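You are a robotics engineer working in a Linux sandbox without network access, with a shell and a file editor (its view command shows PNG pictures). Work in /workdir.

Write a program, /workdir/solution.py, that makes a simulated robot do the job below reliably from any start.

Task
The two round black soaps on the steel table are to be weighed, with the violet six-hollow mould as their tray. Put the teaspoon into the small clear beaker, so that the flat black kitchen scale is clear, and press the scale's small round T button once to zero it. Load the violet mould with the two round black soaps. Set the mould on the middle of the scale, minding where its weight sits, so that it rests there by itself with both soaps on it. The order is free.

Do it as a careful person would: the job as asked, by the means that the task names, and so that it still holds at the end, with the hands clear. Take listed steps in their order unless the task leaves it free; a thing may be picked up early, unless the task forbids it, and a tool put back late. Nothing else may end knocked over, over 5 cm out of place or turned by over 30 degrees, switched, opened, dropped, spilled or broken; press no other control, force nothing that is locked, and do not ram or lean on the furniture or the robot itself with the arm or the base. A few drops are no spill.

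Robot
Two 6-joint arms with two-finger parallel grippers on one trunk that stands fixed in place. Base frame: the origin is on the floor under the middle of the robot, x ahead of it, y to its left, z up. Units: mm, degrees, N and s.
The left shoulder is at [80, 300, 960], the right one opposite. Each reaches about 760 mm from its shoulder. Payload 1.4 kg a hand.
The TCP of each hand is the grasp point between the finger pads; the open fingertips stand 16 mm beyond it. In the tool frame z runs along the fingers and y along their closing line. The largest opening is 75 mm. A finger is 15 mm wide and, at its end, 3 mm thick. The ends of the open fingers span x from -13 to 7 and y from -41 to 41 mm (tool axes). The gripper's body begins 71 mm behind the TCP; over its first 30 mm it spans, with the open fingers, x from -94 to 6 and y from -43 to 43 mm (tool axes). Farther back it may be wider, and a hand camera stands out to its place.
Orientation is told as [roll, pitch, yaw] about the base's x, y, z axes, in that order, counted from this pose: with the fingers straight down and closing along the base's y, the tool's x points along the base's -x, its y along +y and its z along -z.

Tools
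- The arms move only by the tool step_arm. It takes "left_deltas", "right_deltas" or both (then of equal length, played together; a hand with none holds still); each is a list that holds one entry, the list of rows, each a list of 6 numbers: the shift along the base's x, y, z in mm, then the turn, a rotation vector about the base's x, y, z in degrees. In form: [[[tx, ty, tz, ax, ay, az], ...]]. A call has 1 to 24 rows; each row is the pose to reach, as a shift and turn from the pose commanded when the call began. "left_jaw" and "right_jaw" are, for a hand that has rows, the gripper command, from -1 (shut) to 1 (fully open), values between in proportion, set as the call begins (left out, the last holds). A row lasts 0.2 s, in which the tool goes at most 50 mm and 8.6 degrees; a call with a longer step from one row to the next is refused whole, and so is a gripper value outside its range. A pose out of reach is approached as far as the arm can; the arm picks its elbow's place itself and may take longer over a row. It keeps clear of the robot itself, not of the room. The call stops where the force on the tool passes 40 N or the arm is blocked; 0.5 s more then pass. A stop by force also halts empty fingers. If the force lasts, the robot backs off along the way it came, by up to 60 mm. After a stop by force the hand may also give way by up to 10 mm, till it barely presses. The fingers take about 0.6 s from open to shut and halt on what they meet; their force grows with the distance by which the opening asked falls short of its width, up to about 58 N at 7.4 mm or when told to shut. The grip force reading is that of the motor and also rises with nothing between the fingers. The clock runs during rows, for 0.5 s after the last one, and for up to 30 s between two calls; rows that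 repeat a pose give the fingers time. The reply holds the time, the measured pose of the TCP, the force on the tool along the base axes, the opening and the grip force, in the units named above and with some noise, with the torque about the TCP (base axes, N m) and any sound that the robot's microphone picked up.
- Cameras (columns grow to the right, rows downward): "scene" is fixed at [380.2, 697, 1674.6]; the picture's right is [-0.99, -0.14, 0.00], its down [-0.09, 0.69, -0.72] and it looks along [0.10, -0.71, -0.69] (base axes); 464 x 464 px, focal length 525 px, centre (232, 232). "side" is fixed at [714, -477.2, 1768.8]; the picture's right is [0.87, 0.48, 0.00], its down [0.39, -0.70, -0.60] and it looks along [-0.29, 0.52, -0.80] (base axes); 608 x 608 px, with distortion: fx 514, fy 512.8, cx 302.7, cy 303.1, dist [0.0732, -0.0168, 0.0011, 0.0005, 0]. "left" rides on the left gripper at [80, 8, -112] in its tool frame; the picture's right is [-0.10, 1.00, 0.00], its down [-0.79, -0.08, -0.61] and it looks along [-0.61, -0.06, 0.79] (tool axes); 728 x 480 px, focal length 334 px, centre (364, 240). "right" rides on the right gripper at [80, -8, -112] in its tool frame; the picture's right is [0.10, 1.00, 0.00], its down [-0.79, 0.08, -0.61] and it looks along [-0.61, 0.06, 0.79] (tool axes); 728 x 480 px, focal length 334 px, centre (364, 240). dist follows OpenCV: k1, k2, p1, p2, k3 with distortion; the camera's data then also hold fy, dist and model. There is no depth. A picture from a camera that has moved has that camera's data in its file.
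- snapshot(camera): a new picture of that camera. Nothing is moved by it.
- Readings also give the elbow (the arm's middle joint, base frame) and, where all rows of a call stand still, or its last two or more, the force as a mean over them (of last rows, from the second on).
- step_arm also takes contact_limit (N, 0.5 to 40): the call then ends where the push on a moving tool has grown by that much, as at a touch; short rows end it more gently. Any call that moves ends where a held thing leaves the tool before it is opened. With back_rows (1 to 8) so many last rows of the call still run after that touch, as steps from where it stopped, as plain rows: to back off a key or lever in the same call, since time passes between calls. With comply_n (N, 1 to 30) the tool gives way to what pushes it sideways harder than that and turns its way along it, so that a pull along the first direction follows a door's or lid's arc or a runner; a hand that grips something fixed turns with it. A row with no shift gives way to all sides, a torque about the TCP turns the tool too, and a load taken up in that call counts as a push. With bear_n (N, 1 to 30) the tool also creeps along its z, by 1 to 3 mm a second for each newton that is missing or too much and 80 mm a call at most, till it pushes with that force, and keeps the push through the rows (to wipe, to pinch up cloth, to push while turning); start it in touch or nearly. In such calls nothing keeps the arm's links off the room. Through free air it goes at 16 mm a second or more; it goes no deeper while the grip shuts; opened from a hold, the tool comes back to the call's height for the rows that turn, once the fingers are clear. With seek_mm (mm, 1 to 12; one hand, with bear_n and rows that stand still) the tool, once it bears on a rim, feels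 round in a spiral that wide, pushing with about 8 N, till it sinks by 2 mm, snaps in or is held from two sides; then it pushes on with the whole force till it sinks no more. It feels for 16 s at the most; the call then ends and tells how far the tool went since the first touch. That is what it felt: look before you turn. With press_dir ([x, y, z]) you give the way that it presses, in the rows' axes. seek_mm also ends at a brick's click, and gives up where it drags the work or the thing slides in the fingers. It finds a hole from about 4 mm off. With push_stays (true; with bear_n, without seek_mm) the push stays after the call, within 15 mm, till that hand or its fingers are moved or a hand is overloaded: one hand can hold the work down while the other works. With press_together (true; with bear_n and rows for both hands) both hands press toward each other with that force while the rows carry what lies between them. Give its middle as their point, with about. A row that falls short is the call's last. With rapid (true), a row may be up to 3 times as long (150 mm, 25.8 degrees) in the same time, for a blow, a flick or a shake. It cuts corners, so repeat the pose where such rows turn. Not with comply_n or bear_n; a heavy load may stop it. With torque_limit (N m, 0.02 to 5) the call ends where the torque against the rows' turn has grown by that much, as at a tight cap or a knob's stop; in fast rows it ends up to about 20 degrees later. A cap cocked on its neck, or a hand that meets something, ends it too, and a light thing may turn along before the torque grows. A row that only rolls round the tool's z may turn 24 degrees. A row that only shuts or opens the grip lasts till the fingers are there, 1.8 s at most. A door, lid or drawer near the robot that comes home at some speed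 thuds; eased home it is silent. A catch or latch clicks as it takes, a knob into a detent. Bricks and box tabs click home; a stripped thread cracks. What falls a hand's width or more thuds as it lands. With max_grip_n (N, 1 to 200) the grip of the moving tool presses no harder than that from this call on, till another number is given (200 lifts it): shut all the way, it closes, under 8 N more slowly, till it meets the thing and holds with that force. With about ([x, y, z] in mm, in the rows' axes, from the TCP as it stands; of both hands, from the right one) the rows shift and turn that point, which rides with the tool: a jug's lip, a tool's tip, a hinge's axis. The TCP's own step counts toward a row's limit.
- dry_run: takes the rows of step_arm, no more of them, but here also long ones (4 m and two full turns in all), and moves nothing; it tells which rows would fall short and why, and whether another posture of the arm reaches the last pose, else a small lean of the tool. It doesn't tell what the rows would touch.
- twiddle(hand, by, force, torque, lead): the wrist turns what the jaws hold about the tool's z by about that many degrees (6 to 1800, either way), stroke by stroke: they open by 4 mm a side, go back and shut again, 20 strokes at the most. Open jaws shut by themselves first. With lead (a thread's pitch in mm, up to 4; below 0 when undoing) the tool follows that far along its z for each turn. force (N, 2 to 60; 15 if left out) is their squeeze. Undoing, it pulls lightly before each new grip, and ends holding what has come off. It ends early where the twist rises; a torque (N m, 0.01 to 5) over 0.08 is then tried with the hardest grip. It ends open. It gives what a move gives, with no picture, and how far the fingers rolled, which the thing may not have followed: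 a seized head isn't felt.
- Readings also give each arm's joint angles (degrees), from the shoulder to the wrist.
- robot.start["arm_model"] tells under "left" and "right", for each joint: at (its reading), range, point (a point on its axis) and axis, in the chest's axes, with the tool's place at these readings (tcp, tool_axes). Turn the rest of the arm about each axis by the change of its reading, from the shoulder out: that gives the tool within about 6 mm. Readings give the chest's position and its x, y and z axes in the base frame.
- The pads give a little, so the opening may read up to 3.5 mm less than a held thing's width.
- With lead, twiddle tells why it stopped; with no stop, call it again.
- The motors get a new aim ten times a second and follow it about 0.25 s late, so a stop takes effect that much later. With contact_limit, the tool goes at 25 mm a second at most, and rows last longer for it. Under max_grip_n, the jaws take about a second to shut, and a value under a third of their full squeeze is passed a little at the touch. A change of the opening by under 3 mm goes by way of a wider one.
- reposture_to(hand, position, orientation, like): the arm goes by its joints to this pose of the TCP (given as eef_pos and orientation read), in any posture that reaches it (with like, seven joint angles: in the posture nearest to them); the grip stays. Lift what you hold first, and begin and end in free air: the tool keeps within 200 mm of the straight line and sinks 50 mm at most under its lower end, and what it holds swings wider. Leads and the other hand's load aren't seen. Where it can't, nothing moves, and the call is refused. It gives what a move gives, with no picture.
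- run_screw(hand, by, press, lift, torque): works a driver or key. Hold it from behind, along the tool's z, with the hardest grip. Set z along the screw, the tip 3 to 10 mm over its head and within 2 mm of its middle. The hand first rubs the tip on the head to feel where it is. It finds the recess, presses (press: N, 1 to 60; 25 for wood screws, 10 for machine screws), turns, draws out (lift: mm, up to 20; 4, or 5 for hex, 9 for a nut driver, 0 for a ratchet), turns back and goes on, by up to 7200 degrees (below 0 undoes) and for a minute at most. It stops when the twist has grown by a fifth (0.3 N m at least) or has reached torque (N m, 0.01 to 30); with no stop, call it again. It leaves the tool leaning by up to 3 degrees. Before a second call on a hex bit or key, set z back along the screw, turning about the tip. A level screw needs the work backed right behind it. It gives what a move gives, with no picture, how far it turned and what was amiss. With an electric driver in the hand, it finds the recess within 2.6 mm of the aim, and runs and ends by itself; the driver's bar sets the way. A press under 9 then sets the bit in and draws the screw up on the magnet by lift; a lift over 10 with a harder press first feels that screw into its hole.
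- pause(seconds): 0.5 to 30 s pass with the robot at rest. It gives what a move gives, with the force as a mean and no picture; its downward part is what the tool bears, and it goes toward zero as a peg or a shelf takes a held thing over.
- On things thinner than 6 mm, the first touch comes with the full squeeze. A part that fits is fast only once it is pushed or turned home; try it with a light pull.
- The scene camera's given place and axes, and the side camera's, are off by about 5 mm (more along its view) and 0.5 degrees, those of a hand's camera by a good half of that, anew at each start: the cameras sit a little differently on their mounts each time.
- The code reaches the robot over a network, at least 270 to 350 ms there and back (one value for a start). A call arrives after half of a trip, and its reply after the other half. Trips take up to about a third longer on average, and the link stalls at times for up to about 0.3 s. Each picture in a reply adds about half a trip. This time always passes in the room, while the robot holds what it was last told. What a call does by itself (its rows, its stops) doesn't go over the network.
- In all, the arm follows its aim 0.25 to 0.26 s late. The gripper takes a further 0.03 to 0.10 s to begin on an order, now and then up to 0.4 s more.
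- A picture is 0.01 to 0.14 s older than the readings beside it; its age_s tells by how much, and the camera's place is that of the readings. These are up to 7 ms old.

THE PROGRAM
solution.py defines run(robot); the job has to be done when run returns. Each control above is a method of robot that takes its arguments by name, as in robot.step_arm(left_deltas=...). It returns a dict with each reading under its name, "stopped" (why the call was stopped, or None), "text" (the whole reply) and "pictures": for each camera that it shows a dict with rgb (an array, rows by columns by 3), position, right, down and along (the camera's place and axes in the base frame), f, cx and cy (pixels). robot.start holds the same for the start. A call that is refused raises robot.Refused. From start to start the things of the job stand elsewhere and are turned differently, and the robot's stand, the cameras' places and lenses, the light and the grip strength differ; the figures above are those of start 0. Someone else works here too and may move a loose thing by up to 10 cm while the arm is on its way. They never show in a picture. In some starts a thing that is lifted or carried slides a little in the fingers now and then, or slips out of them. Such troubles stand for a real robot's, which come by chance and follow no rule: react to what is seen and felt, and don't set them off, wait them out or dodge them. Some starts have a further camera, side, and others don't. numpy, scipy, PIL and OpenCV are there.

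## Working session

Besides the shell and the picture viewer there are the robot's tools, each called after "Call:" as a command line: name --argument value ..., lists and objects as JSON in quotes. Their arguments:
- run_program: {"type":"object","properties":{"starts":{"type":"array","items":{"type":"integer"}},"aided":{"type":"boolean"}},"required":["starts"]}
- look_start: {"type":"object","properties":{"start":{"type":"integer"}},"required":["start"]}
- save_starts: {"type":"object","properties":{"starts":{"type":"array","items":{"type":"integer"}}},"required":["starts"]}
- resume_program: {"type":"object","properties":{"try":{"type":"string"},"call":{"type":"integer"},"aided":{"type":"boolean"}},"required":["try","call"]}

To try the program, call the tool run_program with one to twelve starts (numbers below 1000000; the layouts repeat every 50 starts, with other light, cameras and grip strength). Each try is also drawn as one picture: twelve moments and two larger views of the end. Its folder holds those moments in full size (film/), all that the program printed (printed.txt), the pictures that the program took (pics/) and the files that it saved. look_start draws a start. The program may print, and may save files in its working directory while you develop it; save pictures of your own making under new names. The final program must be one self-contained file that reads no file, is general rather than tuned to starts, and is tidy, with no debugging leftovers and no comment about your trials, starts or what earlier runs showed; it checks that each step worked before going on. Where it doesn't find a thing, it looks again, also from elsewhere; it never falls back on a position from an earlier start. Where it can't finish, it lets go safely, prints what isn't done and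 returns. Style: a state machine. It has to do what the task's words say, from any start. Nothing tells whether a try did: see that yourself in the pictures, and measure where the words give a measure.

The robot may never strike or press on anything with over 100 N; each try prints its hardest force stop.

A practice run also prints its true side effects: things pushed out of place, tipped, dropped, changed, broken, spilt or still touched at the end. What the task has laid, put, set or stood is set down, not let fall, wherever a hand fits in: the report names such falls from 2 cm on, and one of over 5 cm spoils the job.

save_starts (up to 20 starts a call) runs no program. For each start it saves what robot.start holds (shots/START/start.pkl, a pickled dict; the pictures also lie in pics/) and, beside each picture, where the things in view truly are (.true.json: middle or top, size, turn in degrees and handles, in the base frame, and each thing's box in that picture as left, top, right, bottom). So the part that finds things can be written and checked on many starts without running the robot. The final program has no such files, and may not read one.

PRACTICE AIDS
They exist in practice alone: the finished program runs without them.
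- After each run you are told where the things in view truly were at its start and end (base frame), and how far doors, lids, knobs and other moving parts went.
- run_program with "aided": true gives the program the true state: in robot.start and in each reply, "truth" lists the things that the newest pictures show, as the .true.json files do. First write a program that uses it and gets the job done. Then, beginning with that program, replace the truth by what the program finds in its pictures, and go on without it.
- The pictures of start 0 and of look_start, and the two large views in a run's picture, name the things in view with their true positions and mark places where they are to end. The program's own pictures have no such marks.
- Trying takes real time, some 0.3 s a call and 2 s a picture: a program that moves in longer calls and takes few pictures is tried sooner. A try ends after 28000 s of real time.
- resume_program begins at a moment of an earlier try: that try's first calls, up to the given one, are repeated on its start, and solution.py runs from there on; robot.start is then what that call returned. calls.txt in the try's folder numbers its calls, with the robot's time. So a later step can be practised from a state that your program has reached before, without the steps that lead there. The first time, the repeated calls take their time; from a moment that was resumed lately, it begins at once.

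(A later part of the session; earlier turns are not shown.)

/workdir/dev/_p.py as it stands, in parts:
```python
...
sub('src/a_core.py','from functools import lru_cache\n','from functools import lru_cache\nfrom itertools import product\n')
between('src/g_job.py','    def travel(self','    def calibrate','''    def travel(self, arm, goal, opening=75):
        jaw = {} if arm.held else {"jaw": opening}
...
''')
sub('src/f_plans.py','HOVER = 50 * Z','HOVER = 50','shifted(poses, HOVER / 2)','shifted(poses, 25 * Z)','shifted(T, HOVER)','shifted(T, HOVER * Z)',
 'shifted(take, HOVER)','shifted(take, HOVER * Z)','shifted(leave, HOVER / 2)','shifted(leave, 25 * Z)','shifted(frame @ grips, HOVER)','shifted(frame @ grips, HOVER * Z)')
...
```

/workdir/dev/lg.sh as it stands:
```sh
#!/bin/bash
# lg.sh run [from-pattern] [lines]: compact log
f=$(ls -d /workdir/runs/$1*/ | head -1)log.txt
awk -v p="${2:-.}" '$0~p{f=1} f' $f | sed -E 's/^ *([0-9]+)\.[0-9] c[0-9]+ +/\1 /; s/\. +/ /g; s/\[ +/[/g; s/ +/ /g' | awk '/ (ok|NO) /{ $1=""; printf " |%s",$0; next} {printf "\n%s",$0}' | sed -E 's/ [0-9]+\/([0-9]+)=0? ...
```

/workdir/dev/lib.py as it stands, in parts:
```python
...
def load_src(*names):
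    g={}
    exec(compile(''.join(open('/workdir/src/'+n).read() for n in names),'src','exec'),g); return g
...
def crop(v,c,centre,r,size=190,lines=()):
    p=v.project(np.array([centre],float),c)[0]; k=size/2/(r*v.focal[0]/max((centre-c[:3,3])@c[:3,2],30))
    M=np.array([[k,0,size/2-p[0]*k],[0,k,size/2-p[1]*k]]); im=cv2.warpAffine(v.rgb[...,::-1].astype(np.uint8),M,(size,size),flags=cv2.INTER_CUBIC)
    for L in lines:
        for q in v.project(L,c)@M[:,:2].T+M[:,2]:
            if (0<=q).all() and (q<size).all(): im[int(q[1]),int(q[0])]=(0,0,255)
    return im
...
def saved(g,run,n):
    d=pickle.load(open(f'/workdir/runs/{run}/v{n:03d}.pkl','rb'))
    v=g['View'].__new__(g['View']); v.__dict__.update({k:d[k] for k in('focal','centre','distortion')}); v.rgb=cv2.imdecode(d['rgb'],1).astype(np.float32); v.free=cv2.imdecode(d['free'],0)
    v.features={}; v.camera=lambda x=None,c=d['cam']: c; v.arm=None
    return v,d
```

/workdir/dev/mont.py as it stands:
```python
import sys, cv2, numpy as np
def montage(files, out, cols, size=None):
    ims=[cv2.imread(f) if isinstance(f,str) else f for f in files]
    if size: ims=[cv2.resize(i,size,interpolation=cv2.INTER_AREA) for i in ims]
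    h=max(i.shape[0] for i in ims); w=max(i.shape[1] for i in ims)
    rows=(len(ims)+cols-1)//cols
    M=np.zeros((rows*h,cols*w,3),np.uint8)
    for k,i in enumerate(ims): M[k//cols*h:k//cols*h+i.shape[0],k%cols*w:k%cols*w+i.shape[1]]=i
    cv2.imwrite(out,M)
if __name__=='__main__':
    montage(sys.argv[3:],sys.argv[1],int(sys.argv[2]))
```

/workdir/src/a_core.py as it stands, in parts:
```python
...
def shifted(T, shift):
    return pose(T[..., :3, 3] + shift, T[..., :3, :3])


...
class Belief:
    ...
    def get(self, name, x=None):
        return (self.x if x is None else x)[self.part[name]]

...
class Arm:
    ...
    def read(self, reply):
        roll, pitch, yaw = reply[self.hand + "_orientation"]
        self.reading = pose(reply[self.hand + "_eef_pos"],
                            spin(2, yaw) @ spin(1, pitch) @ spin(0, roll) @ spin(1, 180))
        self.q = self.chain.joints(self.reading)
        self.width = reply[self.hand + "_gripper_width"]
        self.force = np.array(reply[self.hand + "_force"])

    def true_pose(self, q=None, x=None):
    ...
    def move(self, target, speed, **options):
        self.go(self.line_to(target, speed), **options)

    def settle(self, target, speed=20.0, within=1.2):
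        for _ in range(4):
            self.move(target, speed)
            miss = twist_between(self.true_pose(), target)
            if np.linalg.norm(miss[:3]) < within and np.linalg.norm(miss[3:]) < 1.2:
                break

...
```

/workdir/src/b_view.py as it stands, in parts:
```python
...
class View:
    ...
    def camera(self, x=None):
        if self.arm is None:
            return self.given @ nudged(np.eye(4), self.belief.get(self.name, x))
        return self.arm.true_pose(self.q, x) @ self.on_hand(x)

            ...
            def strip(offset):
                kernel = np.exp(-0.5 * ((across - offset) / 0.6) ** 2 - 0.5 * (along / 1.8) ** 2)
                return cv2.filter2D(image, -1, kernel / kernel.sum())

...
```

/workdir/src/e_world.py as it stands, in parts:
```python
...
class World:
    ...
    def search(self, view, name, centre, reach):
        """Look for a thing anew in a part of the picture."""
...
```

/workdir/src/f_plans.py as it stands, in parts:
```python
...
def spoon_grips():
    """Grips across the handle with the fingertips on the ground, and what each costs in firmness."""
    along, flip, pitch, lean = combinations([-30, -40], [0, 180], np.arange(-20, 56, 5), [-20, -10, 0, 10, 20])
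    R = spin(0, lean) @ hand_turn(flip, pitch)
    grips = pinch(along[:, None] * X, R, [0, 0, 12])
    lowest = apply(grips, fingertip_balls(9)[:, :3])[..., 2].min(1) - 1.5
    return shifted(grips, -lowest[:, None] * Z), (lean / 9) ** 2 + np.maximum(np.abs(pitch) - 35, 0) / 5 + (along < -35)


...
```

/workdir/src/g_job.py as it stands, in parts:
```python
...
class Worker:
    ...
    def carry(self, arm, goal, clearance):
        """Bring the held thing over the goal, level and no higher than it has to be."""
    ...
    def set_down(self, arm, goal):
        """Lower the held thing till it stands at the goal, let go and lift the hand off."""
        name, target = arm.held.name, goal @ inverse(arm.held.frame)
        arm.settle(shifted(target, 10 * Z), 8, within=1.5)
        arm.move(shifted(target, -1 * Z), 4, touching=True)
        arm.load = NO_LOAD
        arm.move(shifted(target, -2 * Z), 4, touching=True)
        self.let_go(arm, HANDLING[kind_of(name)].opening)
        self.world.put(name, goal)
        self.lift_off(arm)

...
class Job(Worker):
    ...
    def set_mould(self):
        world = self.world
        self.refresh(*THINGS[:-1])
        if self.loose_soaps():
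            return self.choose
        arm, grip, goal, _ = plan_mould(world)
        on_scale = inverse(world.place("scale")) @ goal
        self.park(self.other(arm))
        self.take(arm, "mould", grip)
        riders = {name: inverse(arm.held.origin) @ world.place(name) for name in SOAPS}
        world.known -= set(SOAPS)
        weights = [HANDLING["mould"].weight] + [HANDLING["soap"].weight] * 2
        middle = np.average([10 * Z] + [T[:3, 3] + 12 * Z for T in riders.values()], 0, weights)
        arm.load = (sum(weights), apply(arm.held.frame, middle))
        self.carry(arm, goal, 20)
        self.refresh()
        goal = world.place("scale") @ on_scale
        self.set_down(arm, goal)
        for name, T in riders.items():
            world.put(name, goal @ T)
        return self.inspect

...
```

View /workdir/runs/019_start4/film.png

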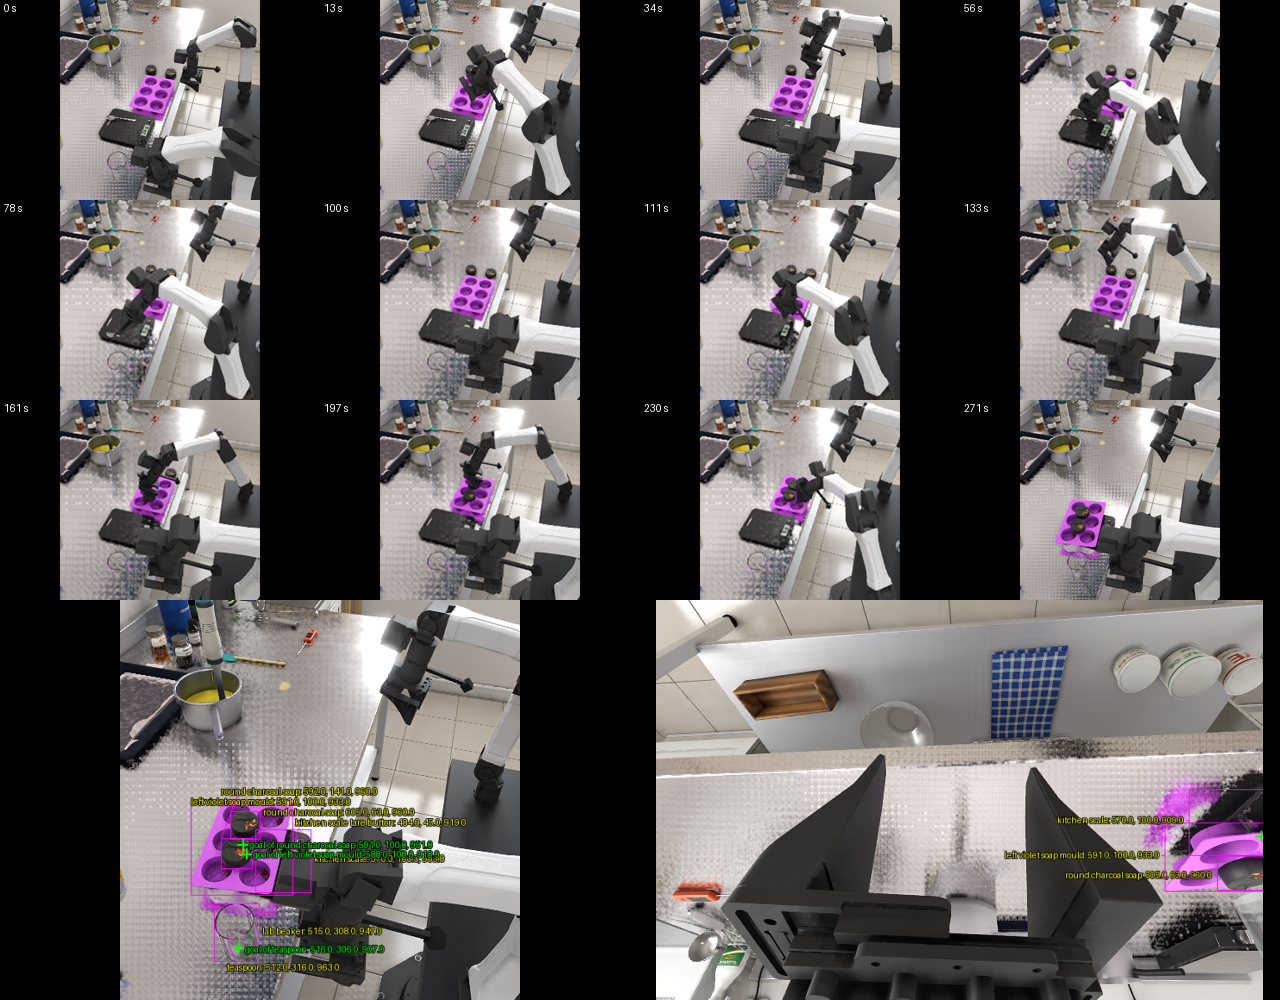

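```bash
cd /workdir; dev/lg.sh 019_start4 'take left mould' 60 | sed -n '17,42p' | cut -c1-190; echo; dev/lg.sh 019_start9 clear_scale 200 | grep -E 'PLAN|jaw|=====|held (spoon|mould)|!!' | cut -c1-120; grep -c . runs/019_start9/log.txt; grep -l 'click' runs/0*/printed.txt
```

```text
237 l 17r [531 133 962.] tilt 50 miss [1.7 1.4 -1.7] 0.4 w 17.1 F 6 mg 15 
237 pic 65 scene
237 pic 66 side | ok scale n29 1.00 s1 [-3.9 0.9] -0 | ok beaker n105 .70 s0 [-3.6 -0.6] | NO scale n23 .87 s0 [-3.9 0.9] -0 | ok beaker n78 .73 s0 [-3.6 -0.6]
237 -- set_down left
240 held mould in hand off [6.2 -0.6 -8.7] yaw 10.0 10 tilt 5 2 w 17.0
240 l 2r [534 130 959.] tilt 51 miss [4 -2.1 6.8] 1.6 w 17.0 F 2 mg 28 
242 held mould in hand off [6.2 -1 -9.4] yaw 10.0 10 tilt 5 2 w 17.0
242 l 2r [534 130 959.] tilt 51 miss [3.9 -1.7 6.3] 1.7 w 17.0 F 2 mg 29 
244 held mould in hand off [6.4 -1.2 -8.2] yaw 10.0 10 tilt 5 2 w 17.0
244 l 2r [533 130 958.] tilt 51 miss [3.7 -1.6 5.3] 1.6 w 17.0 F 4 mg 29 
246 held mould in hand off [7.3 -0.6 -8.1] yaw 10.0 10 tilt 5 2 w 17.0
246 l 2r [533 129 958.] tilt 51 miss [3 -2.3 5.2] 1.6 w 17.0 F 4 mg 29 
249 held mould in hand off [6.4 -0.2 -7.6] yaw 10.0 10 tilt 4 2 w 17.0
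249 l 5r [534 129 955.] tilt 51 miss [4 -2.4 13.3] 2.0 w 17.0 F 4 mg 29 T [-0.1 0.8 1 -0 -0.3 0.3] [-0.2 0.6 0.4 -0.3 -0.2 0.3]
251 held mould in hand off [7.9 -0.6 -5.6] yaw 10.0 10 tilt 3 1 w 17.0
251 l 4r [533 129 951.] tilt 51 miss [3.6 -2.5 10.8] 1.5 w 17.0 F 9 mg 29 T [-0.1 0.4 1.3 -0.6 -0.3 0.5] [-0.2 0.6 0.4 -0.4 -0.3 0.3]
254 l jaw 56 -> 55.8
255 l 4r [519 139 967.] tilt 46 miss [-11.1 6.8 -23.2] 5.5 w 55.8 F 2 mg 25 [-0.1 -1.5 -0.6 -3.2 0 -0.4] [-0.2 -0.6 -0.4 -0.4 -0.3 -0.2]
255 ===== inspect 
255 -- find mould
258 l 6r [490 135 1062.] tilt 29 miss [-3.5 0.8 -2.6] 1.5 w 74.9 F 11 mg 10 
258 pic 73 left | ok mould n239 .90 s4 [-6.2 1.9] 0 | ok scale n49 .80 s2 [-5 2.3] 1 | ok soap 1 n55 .78 s0 [-6 -0.6] | ok soap 2 n55 .69 s0 [-4.6 -1 ]
258 -- find scale
260 l 1r [486 133 1047.] tilt 25 miss [-1.6 0.4 -1.4] 0.4 w 74.9 F 2 mg 8 
260 pic 74 left | ok mould n237 .90 s18 [-6.8 0.4] 0 | ok scale n69 .88 s4 [-5.4 0.7] 1 | ok soap 1 n42 .79 s0 [-5.7 -1.2] | ok soap 2 n55 .64 s0 [-4.3 -1.6]
260 -- find soap 1

40 ===== clear_scale 
40 PLAN along,flip,pitch,lean [-40, 180, 10, 20] skew 0 
61 l jaw 0 -> 0.1
61 ===== recover the spoon is not held well (0.1 mm)
63 l jaw 30 -> 29.9
67 ===== make_room 
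67 ===== clear_scale 
67 PLAN along,flip,pitch,lean [-40, 180, 20, 10] skew 0 
92 l jaw 0 -> 7.2
93 held spoon in hand off [5.9 3.9 -1.1] yaw -168.0 -169 tilt 16 2 w 7.2
93 ===== insert_spoon 
100 held spoon in hand off [1.8 4.6 -0.7] yaw 138.0 135 tilt 70 71 w 7.2
101 held spoon in hand off [1.2 5.6 -1.8] yaw 137.0 134 tilt 70 71 w 7.2
104 held spoon in hand off [2.1 3.5 0.2] yaw 140.0 136 tilt 70 70 w 7.2
106 held spoon in hand off [1.7 2.7 -0.4] yaw 138.0 135 tilt 70 71 w 7.2
109 held spoon in hand off [1.6 5.8 -1.8] yaw 137.0 134 tilt 70 71 w 7.2
111 held spoon in hand off [1.4 5.9 -0.7] yaw 138.0 135 tilt 70 71 w 7.2
114 l jaw 32 -> 32.4
123 ===== zero_scale 
136 l jaw 0 -> 0.2
144 !! None ['heard: click']
146 ===== load_soap 
167 r jaw 0 -> 62.9
183 r jaw 75 -> 75.0
185 ===== load_soap 
200 r jaw 0 -> 62.9
215 r jaw 75 -> 75.0
217 ===== set_mould 
238 l jaw 0 -> 19.7
241 held mould in hand off [-8.4 -4.7 -3.6] yaw 0.0 0 tilt 1 0 w 19.7
245 held mould in hand off [-8.2 -3.6 -4.8] yaw 11.0 11 tilt 1 0 w 19.7
248 held mould in hand off [-7.3 -2.6 -4.7] yaw 11.0 11 tilt 1 0 w 19.7
250 held mould in hand off [-7.9 -2.1 -4.3] yaw 11.0 11 tilt 1 0 w 19.7
252 held mould in hand off [-7.5 -1.6 -4.2] yaw 11.0 10 tilt 1 0 w 19.7
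253 held mould in hand off [-7.7 -1.8 -4.3] yaw 11.0 11 tilt 1 0 w 19.7
255 held mould in hand off [-7.7 -3.1 -4.1] yaw 11.0 11 tilt 0 1 w 19.7
257 held mould in hand off [-8.4 -5.2 -2.4] yaw 11.0 11 tilt 0 1 w 19.7
260 l jaw 56 -> 55.5
262 ===== inspect 
386
runs/011_start12/printed.txt
```

```bash
cd /workdir/dev; for r in 019_start4 019_start9; do ./lg.sh $r clear_scale 200 | grep -E 'pic .* (scene|side)|=====' | cut -c1-28 | sed '/load_soap/q' | tr '\n' ';'; echo; done; ./lg.sh 019_start9 insert_spoon 30 | grep -E 'pic|find' | cut -c1-200;  ./lg.sh 019_start4 insert_spoon 30 | grep -E 'pic|find' | cut -c1-200
```

```text
42 ===== clear_scale ;48 pic 14 scene;48 pic 15 side;71 ===== insert_spoon ;81 pic 21 scene;81 pic 22 side | ok beaker n;100 pic 26 scene;100 pic 27 side;103 ===== zero_scale ;103 pic 29 scene;103 pic 30 side | ok mould n;125 ===== load_soap ;
40 ===== clear_scale ;46 pic 14 scene;46 pic 15 side;61 ===== recover the spoon i;67 ===== make_room ;67 ===== clear_scale ;73 pic 19 scene;73 pic 20 side;93 ===== insert_spoon ;101 pic 26 scene;101 pic 27 side | ok beaker ;120 pic 32 scene;120 pic 33 side;123 ===== zero_scale ;123 pic 35 scene;123 pic 36 side | ok mould n;146 ===== load_soap ;
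101 pic 26 scene
101 pic 27 side | ok beaker n91 .96 s2 [5.9 2.8]
120 pic 32 scene
120 pic 33 side
120 -- find beaker
123 pic 34 left | ok scale n40 .97 s1 [5.2 1.9] 0 | ok beaker n105 .62 s1 [6.8 1.6]
123 pic 35 scene
123 pic 36 side | ok mould n311 1.00 s0 [3.6 2.3] -0 | ok scale n133 .92 s2 [5.2 2 ] 0 | ok soap 1 n52 1.00 s0 [2.7 1.2] | ok soap 2 n52 1.00 s0 [3.2 1.8] | ok beaker n105 .71 s1 [6.6 1.8] | ok mould 
128 pic 37 left | ok mould n194 .85 s1 [3.8 2.5] -0 | ok scale n118 .89 s4 [4.9 2.3] 0 | NO soap 2 n18 .17 s0 [3.4 1.7]
81 pic 21 scene
81 pic 22 side | ok beaker n90 .70 s0 [-6.1 -1.5]
100 pic 26 scene
100 pic 27 side
100 -- find beaker
103 pic 28 left | ok mould n55 1.00 s1 [-7.3 -2.1] -0 | ok scale n123 .86 s4 [-5.5 -1.9] 0 | ok beaker n105 .81 s1 [-5.8 -2.7]
103 pic 29 scene
103 pic 30 side | ok mould n115 1.00 s0 [-7.1 -2.1] -0 | NO scale n42 .48 s1 [-5.5 -1.9] 0 | ok soap 1 n52 1.00 s0 [-7.9 -3.7] | ok soap 2 n52 .98 s0 [-8.1 -2.7] | ok beaker n79 .63 s0 [-5.9 -2.7] | o
108 pic 31 left | ok mould n235 .91 s2 [-6.7 -1.7] -0 | ok scale n127 .89 s2 [-5.3 -1.5] 0 | NO soap 1 n36 .39 s0 [-6.7 -3 ] | NO soap 2 n51 .43 s0 [-7.1 -2.4]
110 pic 32 left | ok mould n202 .90 s9 [-6.6 -1.7] -0 | ok scale n122 .89 s9 [-5.1 -1.5] 0 | NO soap 2 n32 .22 s0 [-6.9 -2.4]
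```

```bash
cd /workdir/dev; cat > t4.py <<'E'
from lib import *
from mont import montage
g=load_src('a_core.py','b_view.py','c_room.py','d_things.py')
ims=[]
for run,ns,h in (('019_start4',(14,26,15,27),28),('019_start9',(19,32,20,33),34)):
  for a,b in (ns[:2],ns[2:]):
    v0,_=saved(g,run,a); v,d=saved(g,run,b); c=d['places']['beaker'][:3,3]+[0,0,70]
    ims+=[crop(x,v.camera(),c,110,200) for x in (v0,v)]
    D=np.abs(cv2.GaussianBlur(np.log(v.rgb+25)-np.log(v0.rgb+25),(0,0),.8)).mean(2); v.rgb=np.clip(D[...,None]*600*[[[1,1,1]]],0,255); ims.append(crop(v,v.camera(),c,110,200))
  v,d=saved(g,run,h); ims.append(crop(v,v.camera(),c,110,200))
montage(ims,'m.png',7)
E
python3 t4.py
```

```text
(no output)
```

View /workdir/dev/m.png

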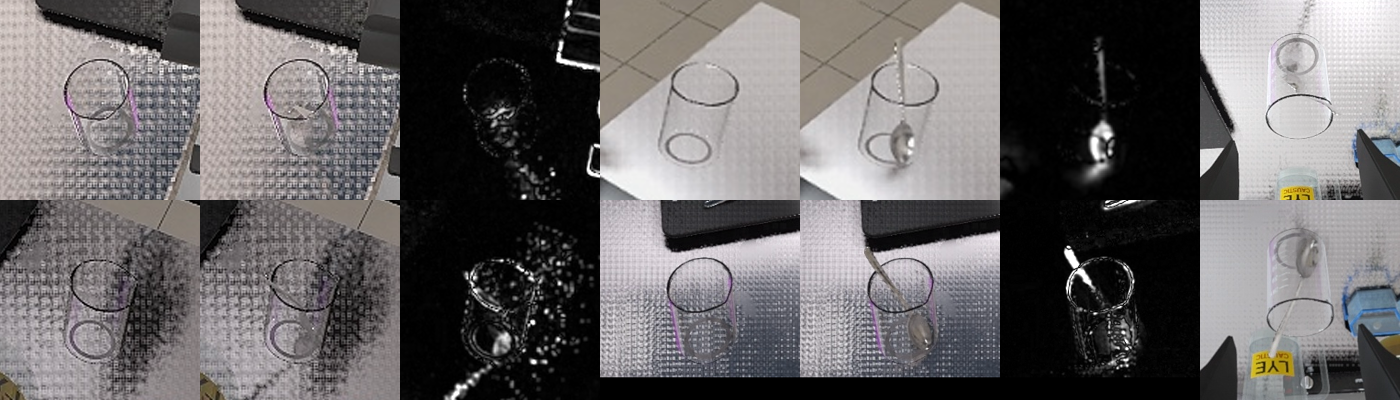

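```bash
cd /workdir/dev; ./p <<'E'
sub('src/g_job.py','''        arm.settle(shifted(target, 10 * Z), 8, within=1.5)
''','''        arm.move(shifted(target, max(arm.true_pose()[2, 3] - target[2, 3], 12) * Z), 8)
''','self.carry(arm, goal, 20)','self.carry(arm, goal, 26)')
sub('src/f_plans.py','''    return shifted(grips, -lowest[:, None] * Z), (lean / 9) ** 2 + np.maximum(np.abs(pitch) - 35, 0) / 5 + (along < -35)
''','''    costs = (lean / np.where(along < -35, 4, 8)) ** 2 + np.maximum(np.abs(pitch) - 35, 0) / 5 + (along < -35)
    return shifted(grips, -lowest[:, None] * Z), costs
''')
E
cat > sm.py <<'E'
import sys,glob,re
for d in sorted(glob.glob(f'/workdir/runs/{sys.argv[1]}_start*'),key=lambda s:int(s.split('start')[1])):
    L=open(d+'/log.txt').read().split('\n'); out=[]; last={}
    for l in L:
        if 'PLAN' in l: out.append('P'+re.sub(r'[ ]','',l.split('lean')[1]).replace('skew0',''))
        m=re.search(r'([lr]) jaw 0 -> (\S+)',l)
        if m: out.append(m[1]+m[2])
        if '!!' in l: out.append(re.sub(r".*!! |None |heard: |[\[\]']",'',l)[:50])
        if 'recover' in l: out.append('<'+l.split('recover')[1].strip()[:45]+'>')
        m=re.search(r'held (\w+).* off \[(.*)\] yaw (\S+) (\S+) tilt (\S+) (\S+)',l)
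        if m and m[5]!='None':
            t=abs(float(m[5])-float(m[6])); 
            if t>3.5 and abs(t-last.get(m[1],0))>2.5: out.append(f'{m[1]}~{t:.0f}'); last[m[1]]=t
        if 'Error' in l: out.append(l)
    print(d.split('start')[1],L[-2].split()[0],'s:',' '.join(out)[:int(sys.argv[2]) if len(sys.argv)>2 else 420])
E
```

```text
built
```

Call:
run_program --starts '[0,1,2,3,5,6,7,8,10,11,12,13]' --aided true

```text
start 0: the program ran to its end; ended at 325 s after 208 calls; force stops 0; side effects: none; picture: runs/020_start0/film.png
truly, at the start (base frame, mm): teaspoon middle [582.0, 136.0, 925.0], turned 50.0 degrees; lab beaker middle [575.0, 327.0, 947.0], turned -67.0 degrees; kitchen scale tare button middle [484.0, 95.0, 919.0], slid to -0.0 (shut 0.0, open 2.0); round charcoal soap middle [480.0, -280.0, 912.0], turned -90.0 degrees; left violet soap mould middle [520.0, -80.0, 915.0], turned 0.0 degrees; round charcoal soap middle [600.0, -280.0, 912.0], turned -90.0 degrees; kitchen scale pan top [588.0, 150.0, 918.0], turned -90.0 degrees; kitchen scale middle [570.0, 150.0, 909.0], turned -90.0 degrees
truly, at the end (base frame, mm): teaspoon middle [592.0, 341.0, 971.0], turned -116.0 degrees; lab beaker middle [575.0, 327.0, 947.0], turned -67.0 degrees; kitchen scale tare button middle [484.0, 95.0, 919.0], slid to -0.0 (shut 0.0, open 2.0); round charcoal soap middle [610.0, 113.0, 960.0], turned -52.0 degrees; left violet soap mould middle [593.0, 150.0, 933.0], turned 11.0 degrees; round charcoal soap middle [594.0, 189.0, 960.0], turned -50.0 degrees; kitchen scale pan top [588.0, 150.0, 918.0], turned -90.0 degrees; kitchen scale middle [570.0, 150.0, 909.0], turned -90.0 degrees
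truly, parts that move: kitchen scale tare button slides from 0 (shut) to 2 (open) mm: -0 at the start, -0 to -0 on the way, -0 at the end
load_soap: the right arm was stopped: stopped in row 7 (right hand): the held thing left the tool; the commanded pose is now the measured one
load_soap: the soap 1 is not where it was
done

start 1: the program ran to its end; ended at 301 s after 178 calls; force stops 0; side effects: none; picture: runs/020_start1/film.png
truly, at the start (base frame, mm): teaspoon middle [622.0, 109.0, 925.0], turned -156.0 degrees; lab beaker middle [455.0, 442.0, 947.0], turned 13.0 degrees; kitchen scale tare button middle [484.0, 95.0, 919.0], slid to -0.0 (shut 0.0, open 2.0); round charcoal soap middle [480.0, -280.0, 912.0], turned -90.0 degrees; left violet soap mould middle [520.0, -80.0, 915.0], turned 0.0 degrees; round charcoal soap middle [600.0, -280.0, 912.0], turned -90.0 degrees; kitchen scale pan top [588.0, 150.0, 918.0], turned -90.0 degrees; kitchen scale middle [570.0, 150.0, 909.0], turned -90.0 degrees
truly, at the end (base frame, mm): teaspoon middle [514.0, 161.0, 925.0], turned -136.0 degrees; lab beaker middle [455.0, 442.0, 947.0], turned 13.0 degrees; kitchen scale tare button middle [484.0, 95.0, 919.0], slid to -0.0 (shut 0.0, open 2.0); round charcoal soap middle [480.0, -280.0, 912.0], turned -90.0 degrees; left violet soap mould middle [520.0, -80.0, 915.0], turned 0.0 degrees; round charcoal soap middle [600.0, -280.0, 912.0], turned -90.0 degrees; kitchen scale pan top [588.0, 150.0, 918.0], turned -90.0 degrees; kitchen scale middle [570.0, 150.0, 909.0], turned -90.0 degrees; jug of lye solution middle [840.0, 350.0, 972.0], turned 110.0 degrees
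truly, parts that move: kitchen scale tare button slides from 0 (shut) to 2 (open) mm: -0 at the start, -0 to -0 on the way, -0 at the end; blender's run key slides from 0 (shut) to 2 (open) mm: -0 at the start, -0 to -0 on the way, -0 at the end
clear_scale: the spoon is not held well (1.7 mm)
clear_scale: the left arm was stopped: stopped in row 9 (left hand): the held thing left the tool; the commanded pose is now the measured one
clear_scale: the spoon is not held well (1.5 mm)
clear_scale: the spoon is not where it was
clear_scale: the spoon is not held well (0.4 mm)
clear_scale: the spoon is not where it was
clear_scale: the spoon is not where it was
not done

start 2: the program ran to its end; ended at 349 s after 228 calls; force stops 0; side effects: none; picture: runs/020_start2/film.png
truly, at the start (base frame, mm): teaspoon middle [622.0, 128.0, 925.0], turned 119.0 degrees; lab beaker middle [452.0, 356.0, 947.0], turned -168.0 degrees; kitchen scale tare button middle [484.0, 45.0, 919.0], slid to -0.0 (shut 0.0, open 2.0); round charcoal soap middle [480.0, -330.0, 912.0], turned -90.0 degrees; left violet soap mould middle [520.0, -130.0, 915.0], turned 0.0 degrees; round charcoal soap middle [600.0, -330.0, 912.0], turned -90.0 degrees; kitchen scale pan top [588.0, 100.0, 918.0], turned -90.0 degrees; kitchen scale middle [570.0, 100.0, 909.0], turned -90.0 degrees
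truly, at the end (base frame, mm): teaspoon middle [459.0, 376.0, 971.0], turned -122.0 degrees; lab beaker middle [452.0, 357.0, 947.0], turned -168.0 degrees; kitchen scale tare button middle [484.0, 45.0, 919.0], slid to -0.0 (shut 0.0, open 2.0); round charcoal soap middle [608.0, 64.0, 960.0], turned -52.0 degrees; left violet soap mould middle [585.0, 100.0, 933.0], turned 10.0 degrees; round charcoal soap middle [590.0, 142.0, 960.0], turned -54.0 degrees; kitchen scale pan top [588.0, 100.0, 918.0], turned -90.0 degrees; kitchen scale middle [570.0, 100.0, 909.0], turned -90.0 degrees
truly, parts that move: kitchen scale tare button slides from 0 (shut) to 2 (open) mm: -0 at the start, -0 to -0 on the way, -0 at the end
clear_scale: the spoon is not where it was
clear_scale: the spoon is not where it was
done

start 3: the program ran to its end; ended at 494 s after 304 calls; force stops 0; side effects: none; picture: runs/020_start3/film.png
truly, at the start (base frame, mm): teaspoon middle [556.0, 98.0, 925.0], turned -174.0 degrees; lab beaker middle [467.0, 223.0, 947.0], turned -140.0 degrees; kitchen scale tare button middle [484.0, -5.0, 919.0], slid to -0.0 (shut 0.0, open 2.0); round charcoal soap middle [480.0, -380.0, 912.0], turned -90.0 degrees; left violet soap mould middle [520.0, -180.0, 915.0], turned 0.0 degrees; round charcoal soap middle [600.0, -380.0, 912.0], turned -90.0 degrees; kitchen scale pan top [588.0, 50.0, 918.0], turned -90.0 degrees; kitchen scale middle [570.0, 50.0, 909.0], turned -90.0 degrees
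truly, at the end (base frame, mm): teaspoon middle [484.0, 240.0, 971.0], turned -147.0 degrees; lab beaker middle [467.0, 223.0, 947.0], turned -140.0 degrees; kitchen scale tare button middle [484.0, -5.0, 919.0], slid to -0.0 (shut 0.0, open 2.0); round charcoal soap middle [605.0, 14.0, 960.0], turned -41.0 degrees; left violet soap mould middle [586.0, 50.0, 933.0], turned 9.0 degrees; round charcoal soap middle [592.0, 91.0, 960.0], turned -54.0 degrees; kitchen scale middle [570.0, 50.0, 909.0], turned -90.0 degrees
truly, parts that move: kitchen scale tare button slides from 0 (shut) to 2 (open) mm: -0 at the start, -0 to -0 on the way, -0 at the end
clear_scale: the spoon is not held well (1.6 mm)
clear_scale: the spoon is not held well (0.4 mm)
clear_scale: the spoon is not held well (2.1 mm)
clear_scale: the spoon is not where it was
done

start 5: the program ran to its end; ended at 248 s after 168 calls; force stops 0; side effects: none; picture: runs/020_start5/film.png
truly, at the start (base frame, mm): teaspoon middle [553.0, 180.0, 925.0], turned -28.0 degrees; lab beaker middle [473.0, 423.0, 947.0], turned -124.0 degrees; kitchen scale tare button middle [484.0, 95.0, 919.0], slid to -0.0 (shut 0.0, open 2.0); round charcoal soap middle [480.0, -280.0, 912.0], turned -90.0 degrees; left violet soap mould middle [520.0, -80.0, 915.0], turned 0.0 degrees; round charcoal soap middle [600.0, -280.0, 912.0], turned -90.0 degrees; kitchen scale pan top [588.0, 150.0, 918.0], turned -90.0 degrees; kitchen scale middle [570.0, 150.0, 909.0], turned -90.0 degrees
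truly, at the end (base frame, mm): teaspoon middle [484.0, 443.0, 970.0], turned -128.0 degrees; lab beaker middle [473.0, 424.0, 947.0], turned -124.0 degrees; kitchen scale tare button middle [484.0, 95.0, 919.0], slid to -0.0 (shut 0.0, open 2.0); round charcoal soap middle [601.0, 112.0, 960.0], turned -58.0 degrees; left violet soap mould middle [583.0, 150.0, 933.0], turned 10.0 degrees; round charcoal soap middle [589.0, 190.0, 960.0], turned -54.0 degrees; kitchen scale pan top [588.0, 150.0, 918.0], turned -90.0 degrees; kitchen scale middle [570.0, 150.0, 909.0], turned -90.0 degrees
truly, parts that move: kitchen scale tare button slides from 0 (shut) to 2 (open) mm: -0 at the start, -0 to -0 on the way, -0 at the end
done

start 6: the program ran to its end; ended at 345 s after 223 calls; force stops 0; side effects: none; picture: runs/020_start6/film.png
truly, at the start (base frame, mm): teaspoon middle [616.0, 64.0, 925.0], turned 154.0 degrees; lab beaker middle [480.0, 271.0, 947.0], turned 31.0 degrees; kitchen scale tare button middle [484.0, 45.0, 919.0], slid to -0.0 (shut 0.0, open 2.0); round charcoal soap middle [480.0, -330.0, 912.0], turned -90.0 degrees; left violet soap mould middle [520.0, -130.0, 915.0], turned 0.0 degrees; round charcoal soap middle [600.0, -330.0, 912.0], turned -90.0 degrees; kitchen scale pan top [588.0, 100.0, 918.0], turned -90.0 degrees; kitchen scale middle [570.0, 100.0, 909.0], turned -90.0 degrees
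truly, at the end (base frame, mm): teaspoon middle [485.0, 264.0, 964.0], turned 129.0 degrees; lab beaker middle [481.0, 271.0, 947.0], turned 31.0 degrees; kitchen scale tare button middle [484.0, 45.0, 919.0], slid to -0.0 (shut 0.0, open 2.0); round charcoal soap middle [605.0, 65.0, 960.0], turned -51.0 degrees; left violet soap mould middle [586.0, 101.0, 933.0], turned 10.0 degrees; round charcoal soap middle [589.0, 143.0, 960.0], turned -53.0 degrees; kitchen scale pan top [588.0, 100.0, 918.0], turned -90.0 degrees; kitchen scale middle [570.0, 100.0, 909.0], turned -90.0 degrees
truly, parts that move: kitchen scale tare button slides from 0 (shut) to 2 (open) mm: -0 at the start, -0 to -0 on the way, -0 at the end
clear_scale: the spoon is not where it was
done

start 7: the program ran to its end; ended at 266 s after 179 calls; force stops 0; side effects: none; picture: runs/020_start7/film.png
truly, at the start (base frame, mm): teaspoon middle [639.0, 108.0, 925.0], turned -54.0 degrees; lab beaker middle [523.0, 353.0, 947.0], turned 65.0 degrees; kitchen scale tare button middle [484.0, 45.0, 919.0], slid to -0.0 (shut 0.0, open 2.0); round charcoal soap middle [480.0, -330.0, 912.0], turned -90.0 degrees; left violet soap mould middle [520.0, -130.0, 915.0], turned 0.0 degrees; round charcoal soap middle [600.0, -330.0, 912.0], turned -90.0 degrees; kitchen scale pan top [588.0, 100.0, 918.0], turned -90.0 degrees; kitchen scale middle [570.0, 100.0, 909.0], turned -90.0 degrees
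truly, at the end (base frame, mm): teaspoon middle [540.0, 339.0, 971.0], turned 135.0 degrees; lab beaker middle [523.0, 353.0, 947.0], turned 65.0 degrees; round charcoal soap middle [605.0, 63.0, 960.0], turned -43.0 degrees; left violet soap mould middle [585.0, 100.0, 933.0], turned 9.0 degrees; round charcoal soap middle [591.0, 141.0, 960.0], turned -54.0 degrees; kitchen scale pan top [588.0, 100.0, 918.0], turned -90.0 degrees; kitchen scale middle [570.0, 100.0, 909.0], turned -90.0 degrees
truly, parts that move: kitchen scale tare button slides from 0 (shut) to 2 (open) mm: -0 at the start, -0 to -0 on the way, -0 at the end
load_soap: the soap 2 is not where it was
done

start 8: the program ran to its end; ended at 259 s after 175 calls; force stops 0; side effects: none; picture: runs/020_start8/film.png
truly, at the start (base frame, mm): teaspoon middle [598.0, 2.0, 925.0], turned -9.0 degrees; lab beaker middle [575.0, 334.0, 947.0], turned -14.0 degrees; kitchen scale tare button middle [484.0, -5.0, 919.0], slid to -0.0 (shut 0.0, open 2.0); round charcoal soap middle [480.0, -380.0, 912.0], turned -90.0 degrees; left violet soap mould middle [520.0, -180.0, 915.0], turned 0.0 degrees; round charcoal soap middle [600.0, -380.0, 912.0], turned -90.0 degrees; kitchen scale pan top [588.0, 50.0, 918.0], turned -90.0 degrees; kitchen scale middle [570.0, 50.0, 909.0], turned -90.0 degrees
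truly, at the end (base frame, mm): teaspoon middle [569.0, 332.0, 964.0], turned 12.0 degrees; lab beaker middle [575.0, 334.0, 947.0], turned -14.0 degrees; kitchen scale tare button middle [484.0, -5.0, 919.0], slid to -0.0 (shut 0.0, open 2.0); round charcoal soap middle [604.0, 15.0, 960.0], turned -49.0 degrees; left violet soap mould middle [585.0, 51.0, 933.0], turned 10.0 degrees; round charcoal soap middle [590.0, 94.0, 960.0], turned -47.0 degrees; kitchen scale pan top [588.0, 50.0, 918.0], turned -90.0 degrees; kitchen scale middle [570.0, 50.0, 909.0], turned -90.0 degrees
truly, parts that move: kitchen scale tare button slides from 0 (shut) to 2 (open) mm: -0 at the start, -0 to -0 on the way, -0 at the end
load_soap: the soap 1 is not where it was
done

start 10: the program ran to its end; ended at 329 s after 221 calls; force stops 0; side effects: none; picture: runs/020_start10/film.png
truly, at the start (base frame, mm): teaspoon middle [596.0, 73.0, 925.0], turned -169.0 degrees; lab beaker middle [612.0, 354.0, 947.0], turned 35.0 degrees; kitchen scale tare button middle [534.0, 45.0, 919.0], slid to -0.0 (shut 0.0, open 2.0); round charcoal soap middle [530.0, -330.0, 912.0], turned -90.0 degrees; left violet soap mould middle [570.0, -130.0, 915.0], turned 0.0 degrees; round charcoal soap middle [650.0, -330.0, 912.0], turned -90.0 degrees; kitchen scale pan top [638.0, 100.0, 918.0], turned -90.0 degrees; kitchen scale middle [620.0, 100.0, 909.0], turned -90.0 degrees; splash goggles middle [816.0, 491.0, 919.0], turned -87.0 degrees
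truly, at the end (base frame, mm): teaspoon middle [626.0, 340.0, 970.0], turned 133.0 degrees; lab beaker middle [612.0, 354.0, 947.0], turned 35.0 degrees; kitchen scale tare button middle [534.0, 45.0, 919.0], slid to -0.0 (shut 0.0, open 2.0); round charcoal soap middle [650.0, 60.0, 960.0], turned -53.0 degrees; left violet soap mould middle [635.0, 98.0, 933.0], turned 9.0 degrees; round charcoal soap middle [640.0, 139.0, 960.0], turned -56.0 degrees; kitchen scale pan top [638.0, 100.0, 918.0], turned -90.0 degrees; kitchen scale middle [620.0, 100.0, 909.0], turned -90.0 degrees
truly, parts that move: kitchen scale tare button slides from 0 (shut) to 2 (open) mm: -0 at the start, -0 to -0 on the way, -0 at the end; blender's run key slides from 0 (shut) to 2 (open) mm: -0 at the start, -0 to -0 on the way, -0 at the end
clear_scale: the spoon is not held well (1.7 mm)
done

start 11: the program ran to its end; ended at 300 s after 195 calls; force stops 0; side effects: none; picture: runs/020_start11/film.png
truly, at the start (base frame, mm): teaspoon middle [600.0, 121.0, 925.0], turned -3.0 degrees; lab beaker middle [555.0, 291.0, 947.0], turned -10.0 degrees; kitchen scale tare button middle [484.0, 95.0, 919.0], slid to -0.0 (shut 0.0, open 2.0); round charcoal soap middle [480.0, -280.0, 912.0], turned -90.0 degrees; left violet soap mould middle [520.0, -80.0, 915.0], turned 0.0 degrees; round charcoal soap middle [600.0, -280.0, 912.0], turned -90.0 degrees; kitchen scale pan top [588.0, 150.0, 918.0], turned -90.0 degrees; kitchen scale middle [570.0, 150.0, 909.0], turned -90.0 degrees
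truly, at the end (base frame, mm): teaspoon middle [556.0, 316.0, 964.0], turned 71.0 degrees; lab beaker middle [557.0, 323.0, 947.0], turned -9.0 degrees; kitchen scale tare button middle [484.0, 95.0, 919.0], slid to -0.0 (shut 0.0, open 2.0); round charcoal soap middle [604.0, 110.0, 960.0], turned -64.0 degrees; left violet soap mould middle [586.0, 146.0, 933.0], turned 9.0 degrees; round charcoal soap middle [594.0, 190.0, 960.0], turned -55.0 degrees; kitchen scale pan top [588.0, 150.0, 918.0], turned -90.0 degrees; kitchen scale middle [570.0, 150.0, 909.0], turned -90.0 degrees
truly, parts that move: kitchen scale tare button slides from 0 (shut) to 2 (open) mm: -0 at the start, -0 to -0 on the way, -0 at the end
done

start 12: the program ran to its end; ended at 615 s after 406 calls; force stops 0; side effects: none; picture: runs/020_start12/film.png
truly, at the start (base frame, mm): teaspoon middle [517.0, 135.0, 925.0], turned -96.0 degrees; lab beaker middle [553.0, 381.0, 947.0], turned 151.0 degrees; kitchen scale tare button middle [484.0, 45.0, 919.0], slid to -0.0 (shut 0.0, open 2.0); round charcoal soap middle [480.0, -330.0, 912.0], turned -90.0 degrees; left violet soap mould middle [520.0, -130.0, 915.0], turned 0.0 degrees; round charcoal soap middle [600.0, -330.0, 912.0], turned -90.0 degrees; kitchen scale pan top [588.0, 100.0, 918.0], turned -90.0 degrees; kitchen scale middle [570.0, 100.0, 909.0], turned -90.0 degrees
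truly, at the end (base frame, mm): teaspoon middle [563.0, 401.0, 971.0], turned -114.0 degrees; lab beaker middle [553.0, 381.0, 947.0], turned 151.0 degrees; kitchen scale tare button middle [484.0, 46.0, 919.0], slid to -0.0 (shut 0.0, open 2.0); round charcoal soap middle [480.0, -330.0, 912.0], turned -90.0 degrees; left violet soap mould middle [509.0, -100.0, 915.0], turned 4.0 degrees; round charcoal soap middle [554.0, -175.0, 938.0], turned -70.0 degrees; kitchen scale pan top [588.0, 101.0, 918.0], turned -90.0 degrees; cordless stick blender middle [875.0, -385.0, 1085.0], turned -90.0 degrees; saucepan of soap batter middle [885.0, -314.0, 963.0], turned -90.0 degrees; kitchen scale middle [570.0, 101.0, 909.0], turned -90.0 degrees
truly, parts that move: kitchen scale tare button slides from 0 (shut) to 2 (open) mm: -0 at the start, -0 to -0 on the way, -0 at the end
load_soap: the right arm was stopped: stopped in row 14 (right hand): the held thing left the tool; the commanded pose is now the measured one
recover: the soap 2 is not to be seen
load_soap: the soap 2 is not to be seen
load_soap: the soap 2 is not to be seen
load_soap: the soap 2 is not to be seen
load_soap: the soap 2 is not to be seen
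load_soap: the soap 2 is not to be seen
load_soap: the soap 2 is not to be seen
load_soap: the soap 2 is not to be seen
not done

start 13: the program ran to its end; ended at 253 s after 163 calls; force stops 0; side effects: none; picture: runs/020_start13/film.png
truly, at the start (base frame, mm): teaspoon middle [531.0, 167.0, 925.0], turned -133.0 degrees; lab beaker middle [510.0, 389.0, 947.0], turned 78.0 degrees; kitchen scale tare button middle [484.0, 95.0, 919.0], slid to -0.0 (shut 0.0, open 2.0); round charcoal soap middle [480.0, -280.0, 912.0], turned -90.0 degrees; left violet soap mould middle [520.0, -80.0, 915.0], turned 0.0 degrees; round charcoal soap middle [600.0, -280.0, 912.0], turned -90.0 degrees; kitchen scale pan top [588.0, 150.0, 918.0], turned -90.0 degrees; kitchen scale middle [570.0, 150.0, 909.0], turned -90.0 degrees
truly, at the end (base frame, mm): teaspoon middle [521.0, 410.0, 971.0], turned -128.0 degrees; lab beaker middle [510.0, 389.0, 947.0], turned 78.0 degrees; kitchen scale tare button middle [484.0, 95.0, 919.0], slid to -0.0 (shut 0.0, open 2.0); round charcoal soap middle [604.0, 113.0, 960.0], turned -64.0 degrees; left violet soap mould middle [586.0, 150.0, 933.0], turned 9.0 degrees; round charcoal soap middle [592.0, 193.0, 960.0], turned -55.0 degrees; kitchen scale pan top [588.0, 150.0, 918.0], turned -90.0 degrees; kitchen scale middle [570.0, 150.0, 909.0], turned -90.0 degrees
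truly, parts that move: kitchen scale tare button slides from 0 (shut) to 2 (open) mm: -0 at the start, -0 to -0 on the way, -0 at the end
done
```

```bash
cd /workdir/dev; python3 sm.py 020
```

```text
0 324.9 s: P[-30,180,-15,-10] l6.9 l0.0 click r63.2 stopped in row 7 (right hand): the held thing left <the right arm was stopped: stopped in row 7 (> soap~4 <the soap 1 is not where it was> r63.3 r63.5 l18.7 mould~4 "left hand out of reach, approached as far as the 
1 300.0 s: P[-30,180,45,20]relay l1.7 <the spoon is not held well (1.7 mm)> spoon~67 P[-30,180,45,10]relay l6.6 stopped in row 9 (left hand): the held thing left  spoon~12 <the left arm was stopped: stopped in row 9 (l> P[-30,180,45,10]relay l1.5 <the spoon is not held well (1.5 mm)> spoon~75 spoon~72 P[-30,180,45,0]relay <the spoon is not where it was> P[-30,180,35,0]relay l6.9 spoon~4 P[-40,180,10,10] l0.4 <the spoon is not h
2 348.4 s: P[-30,180,55,-10]relay <the spoon is not where it was> P[-30,180,55,-10]relay <the spoon is not where it was> P[-30,180,55,-10]relay l6.7 P[-30,180,0,20] l6.7 spoon~6 l0.1 click r63.2 r63.0 l20.3
3 494.1 s: P[-40,180,40,0]relay l7.0 P[-30,180,-5,-20] r1.6 <the spoon is not held well (1.6 mm)> spoon~71 P[-30,180,-15,-20]skew-15 r0.4 <the spoon is not held well (0.4 mm)> spoon~18 P[-30,180,10,-20] l2.1 <the spoon is not held well (2.1 mm)> spoon~71 P[-30,180,-20,-20] <the spoon is not where it was> P[-30,0,40,-20]relay r6.7 spoon~5 P[-40,180,-20,0] l7.2 l0.1 click r62.4 r62.5 r19.3
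5 247.9 s: P[-40,0,30,0] l7.3 l0.2 click r63.4 r63.0 l20.2
6 345.0 s: P[-30,180,50,0]relay <the spoon is not where it was> P[-30,180,50,0]relay l7.1 P[-40,180,10,10] l7.4 spoon~11 spoon~6 l0.2 click r62.6 r63.0 l18.5
7 265.4 s: P[-40,0,45,0] l7.3 l0.1 click r63.0 <the soap 2 is not where it was> r63.1 l18.2
8 258.8 s: P[-40,0,40,0] l7.2 l0.0 click <the soap 1 is not where it was> r62.7 r63.3 r19.1
10 329.1 s: P[-30,180,40,10]relay l1.7 <the spoon is not held well (1.7 mm)> spoon~75 P[-30,180,40,10]relay l6.8 spoon~11 P[-30,180,10,20] l5.8 spoon~18 spoon~6 l0.2 click r63.0 r62.9 l19.0
11 300.0 s: l5.1 P[-40,0,35,0] l7.1 l0.2 click r63.1 r62.5 l19.5
12 614.3 s: P[-40,180,-20,0] l7.6 l0.2 click r62.3 stopped in row 14 (right hand): the held thing lef soap~30 <the right arm was stopped: stopped in row 14 > <the soap 2 is not to be seen> <the soap 2 is not to be seen> <the soap 2 is not to be seen> <the soap 2 is not to be seen> <the soap 2 is not to be seen> <the soap 2 is not to be seen> <the soap 2 is not to be seen>
13 252.7 s: P[-30,180,0,20] l6.8 spoon~9 l0.1 click r62.9 r62.6 l19.5
```

```bash
cd /workdir/dev; ./lg.sh 020_start12 'take right soap' 40 | sed -n '9,34p' | cut -c1-170; for s in 2 6 1 3 7 8 0; do echo -n "$s: "; ./lg.sh 020_start$s clear_scale 400 | grep -B1 'not where' | grep pic | sed -E 's/\| (ok|NO) (mould|scale|beaker)[^|]*//g' | cut -c1-100 | tr '\n' ';'; echo; done
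```

```text
134 r 1r [591 -333 949.] tilt 30 miss [0.2 -0.8 0.2] 0.2 w 74.9 F 2 mg 13 
136 r 4r [591 -332 921.] tilt 30 miss [0.2 -0 -0.9] 0.0 w 74.9 F 7 mg 13 
137 r 1r [590 -332 923.] tilt 30 miss [-0.2 0.2 1.1] 0.1 w 74.9 F 2 mg 15 T
139 r jaw 0 -> 62.3
139 -- carry right
141 held soap 2 in hand off [1.8 3.1 -3.8] yaw -90.0 0 tilt 1 1 w 62.3
141 r 6r [594 -332 974.] tilt 31 miss [2.2 0.7 6.4] 1.2 w 62.3 F 8 mg 10 
146 !! stopped in row 14 (right hand): the held thing left the tool; the commanded pose is now the measured one []
146 held soap 2 in hand off [-3.7 13.8 -25.2] yaw -69.0 17 tilt 34 4 w 33.2
146 r 18r [554 -187 976.] tilt 32 miss [32.8 -93 8.3] 11.0 w 33.2 F 3 mg 11 [10 1.5 -1.2 1.5 -2.8 1.3] [0 0 0 0 0 0.]
146 ===== recover the right arm was stopped: stopped in row 14 (right hand): the held thing left the tool; the commanded pose is now the measured one
150 held soap 2 in hand off [-117.9 0.7 -13.9] yaw -90.0 0 tilt 0 1 w 0.0
150 r 14r [592 -331 939.] tilt 31 miss [1.4 1 1.9] 1.0 w 0.0 F 8 mg 5 
150 -- set_down right
152 held soap 2 in hand off [-116.2 0.5 -15.2] yaw -90.0 0 tilt 0 1 w 0.0
152 r 1r [590 -330 939.] tilt 30 miss [-0.1 1.8 0.5] 0.5 w 0.0 F 5 mg 14 
154 held soap 2 in hand off [-118 1.5 1.8] yaw -90.0 0 tilt 0 1 w 0.0
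154 r 5r [592 -331 923.] tilt 31 miss [1.7 0.8 2.1] 0.7 w 0.0 F 2 mg 14 T
156 held soap 2 in hand off [-112.4 1.6 4.4] yaw -90.0 0 tilt 0 1 w 0.0
156 r 1r [587 -332 918.] tilt 29 miss [-3.7 0.6 -2.3] 0.8 w 0.0 F 3 mg 15 T
159 r jaw 75 -> 74.8
160 r 4r [587 -332 968.] tilt 29 miss [0.4 -0.7 0.4] 0.2 w 74.8 F 8 mg 10 
162 r 4r [570 -331 1010.] tilt 27 miss [-2.8 -0 -8.9] 1.9 w 74.8 F 4 mg 4 
162 -- find soap 2
164 r 2r [511 -326 1055.] tilt 25 miss [-2.2 1.6 3.5] 0.3 w 74.8 F 6 mg 7 
164 pic 43 right | NO mould n148 .15 s1 [6.6 -32.3] -4 | NO soap 1 n23 1.00 s0 [-3.5 -2.3] | NO soap 2 n55 .04 s0 [116.2 -2.5]
2: 58 pic 17 left | NO soap 1 n16 .25 s0 [7 -1.1] | NO spoon n92 .43 s1 [12.9 -3.3] -1;82 pic 22 left | NO soap 1 n15 .33 s0 [6.9 -1.2] | NO spoon n97 .29 s4 [12.9 -3.2] -1;
6: 58 pic 17 left | NO spoon n100 .43 s0 [2.5 -2.2] -0;
1: 170 pic 39 left | NO spoon n69 .01 s0 [42.4 -88 ] 2;275 pic 62 left | NO spoon n65 .37 s0 [12.3 -7 ] 4;294 pic 67 left | NO spoon n67 .34 s0 [12.1 -6.9] 3;
3: 230 pic 50 right | NO spoon n69 .41 s1 [-0.4 1.4] -2;
7: 166 pic 46 right | NO soap 1 n16 .38 s0 [2.9 -4.8] | NO soap 2 n58 .03 s0 [-51.1 63.6];
8: 133 pic 37 right | NO soap 1 n58 .03 s0 [38.1 46.3];
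0: 173 pic 47 right | NO soap 1 n57 .44 s1 [0.2 -1.2];
```

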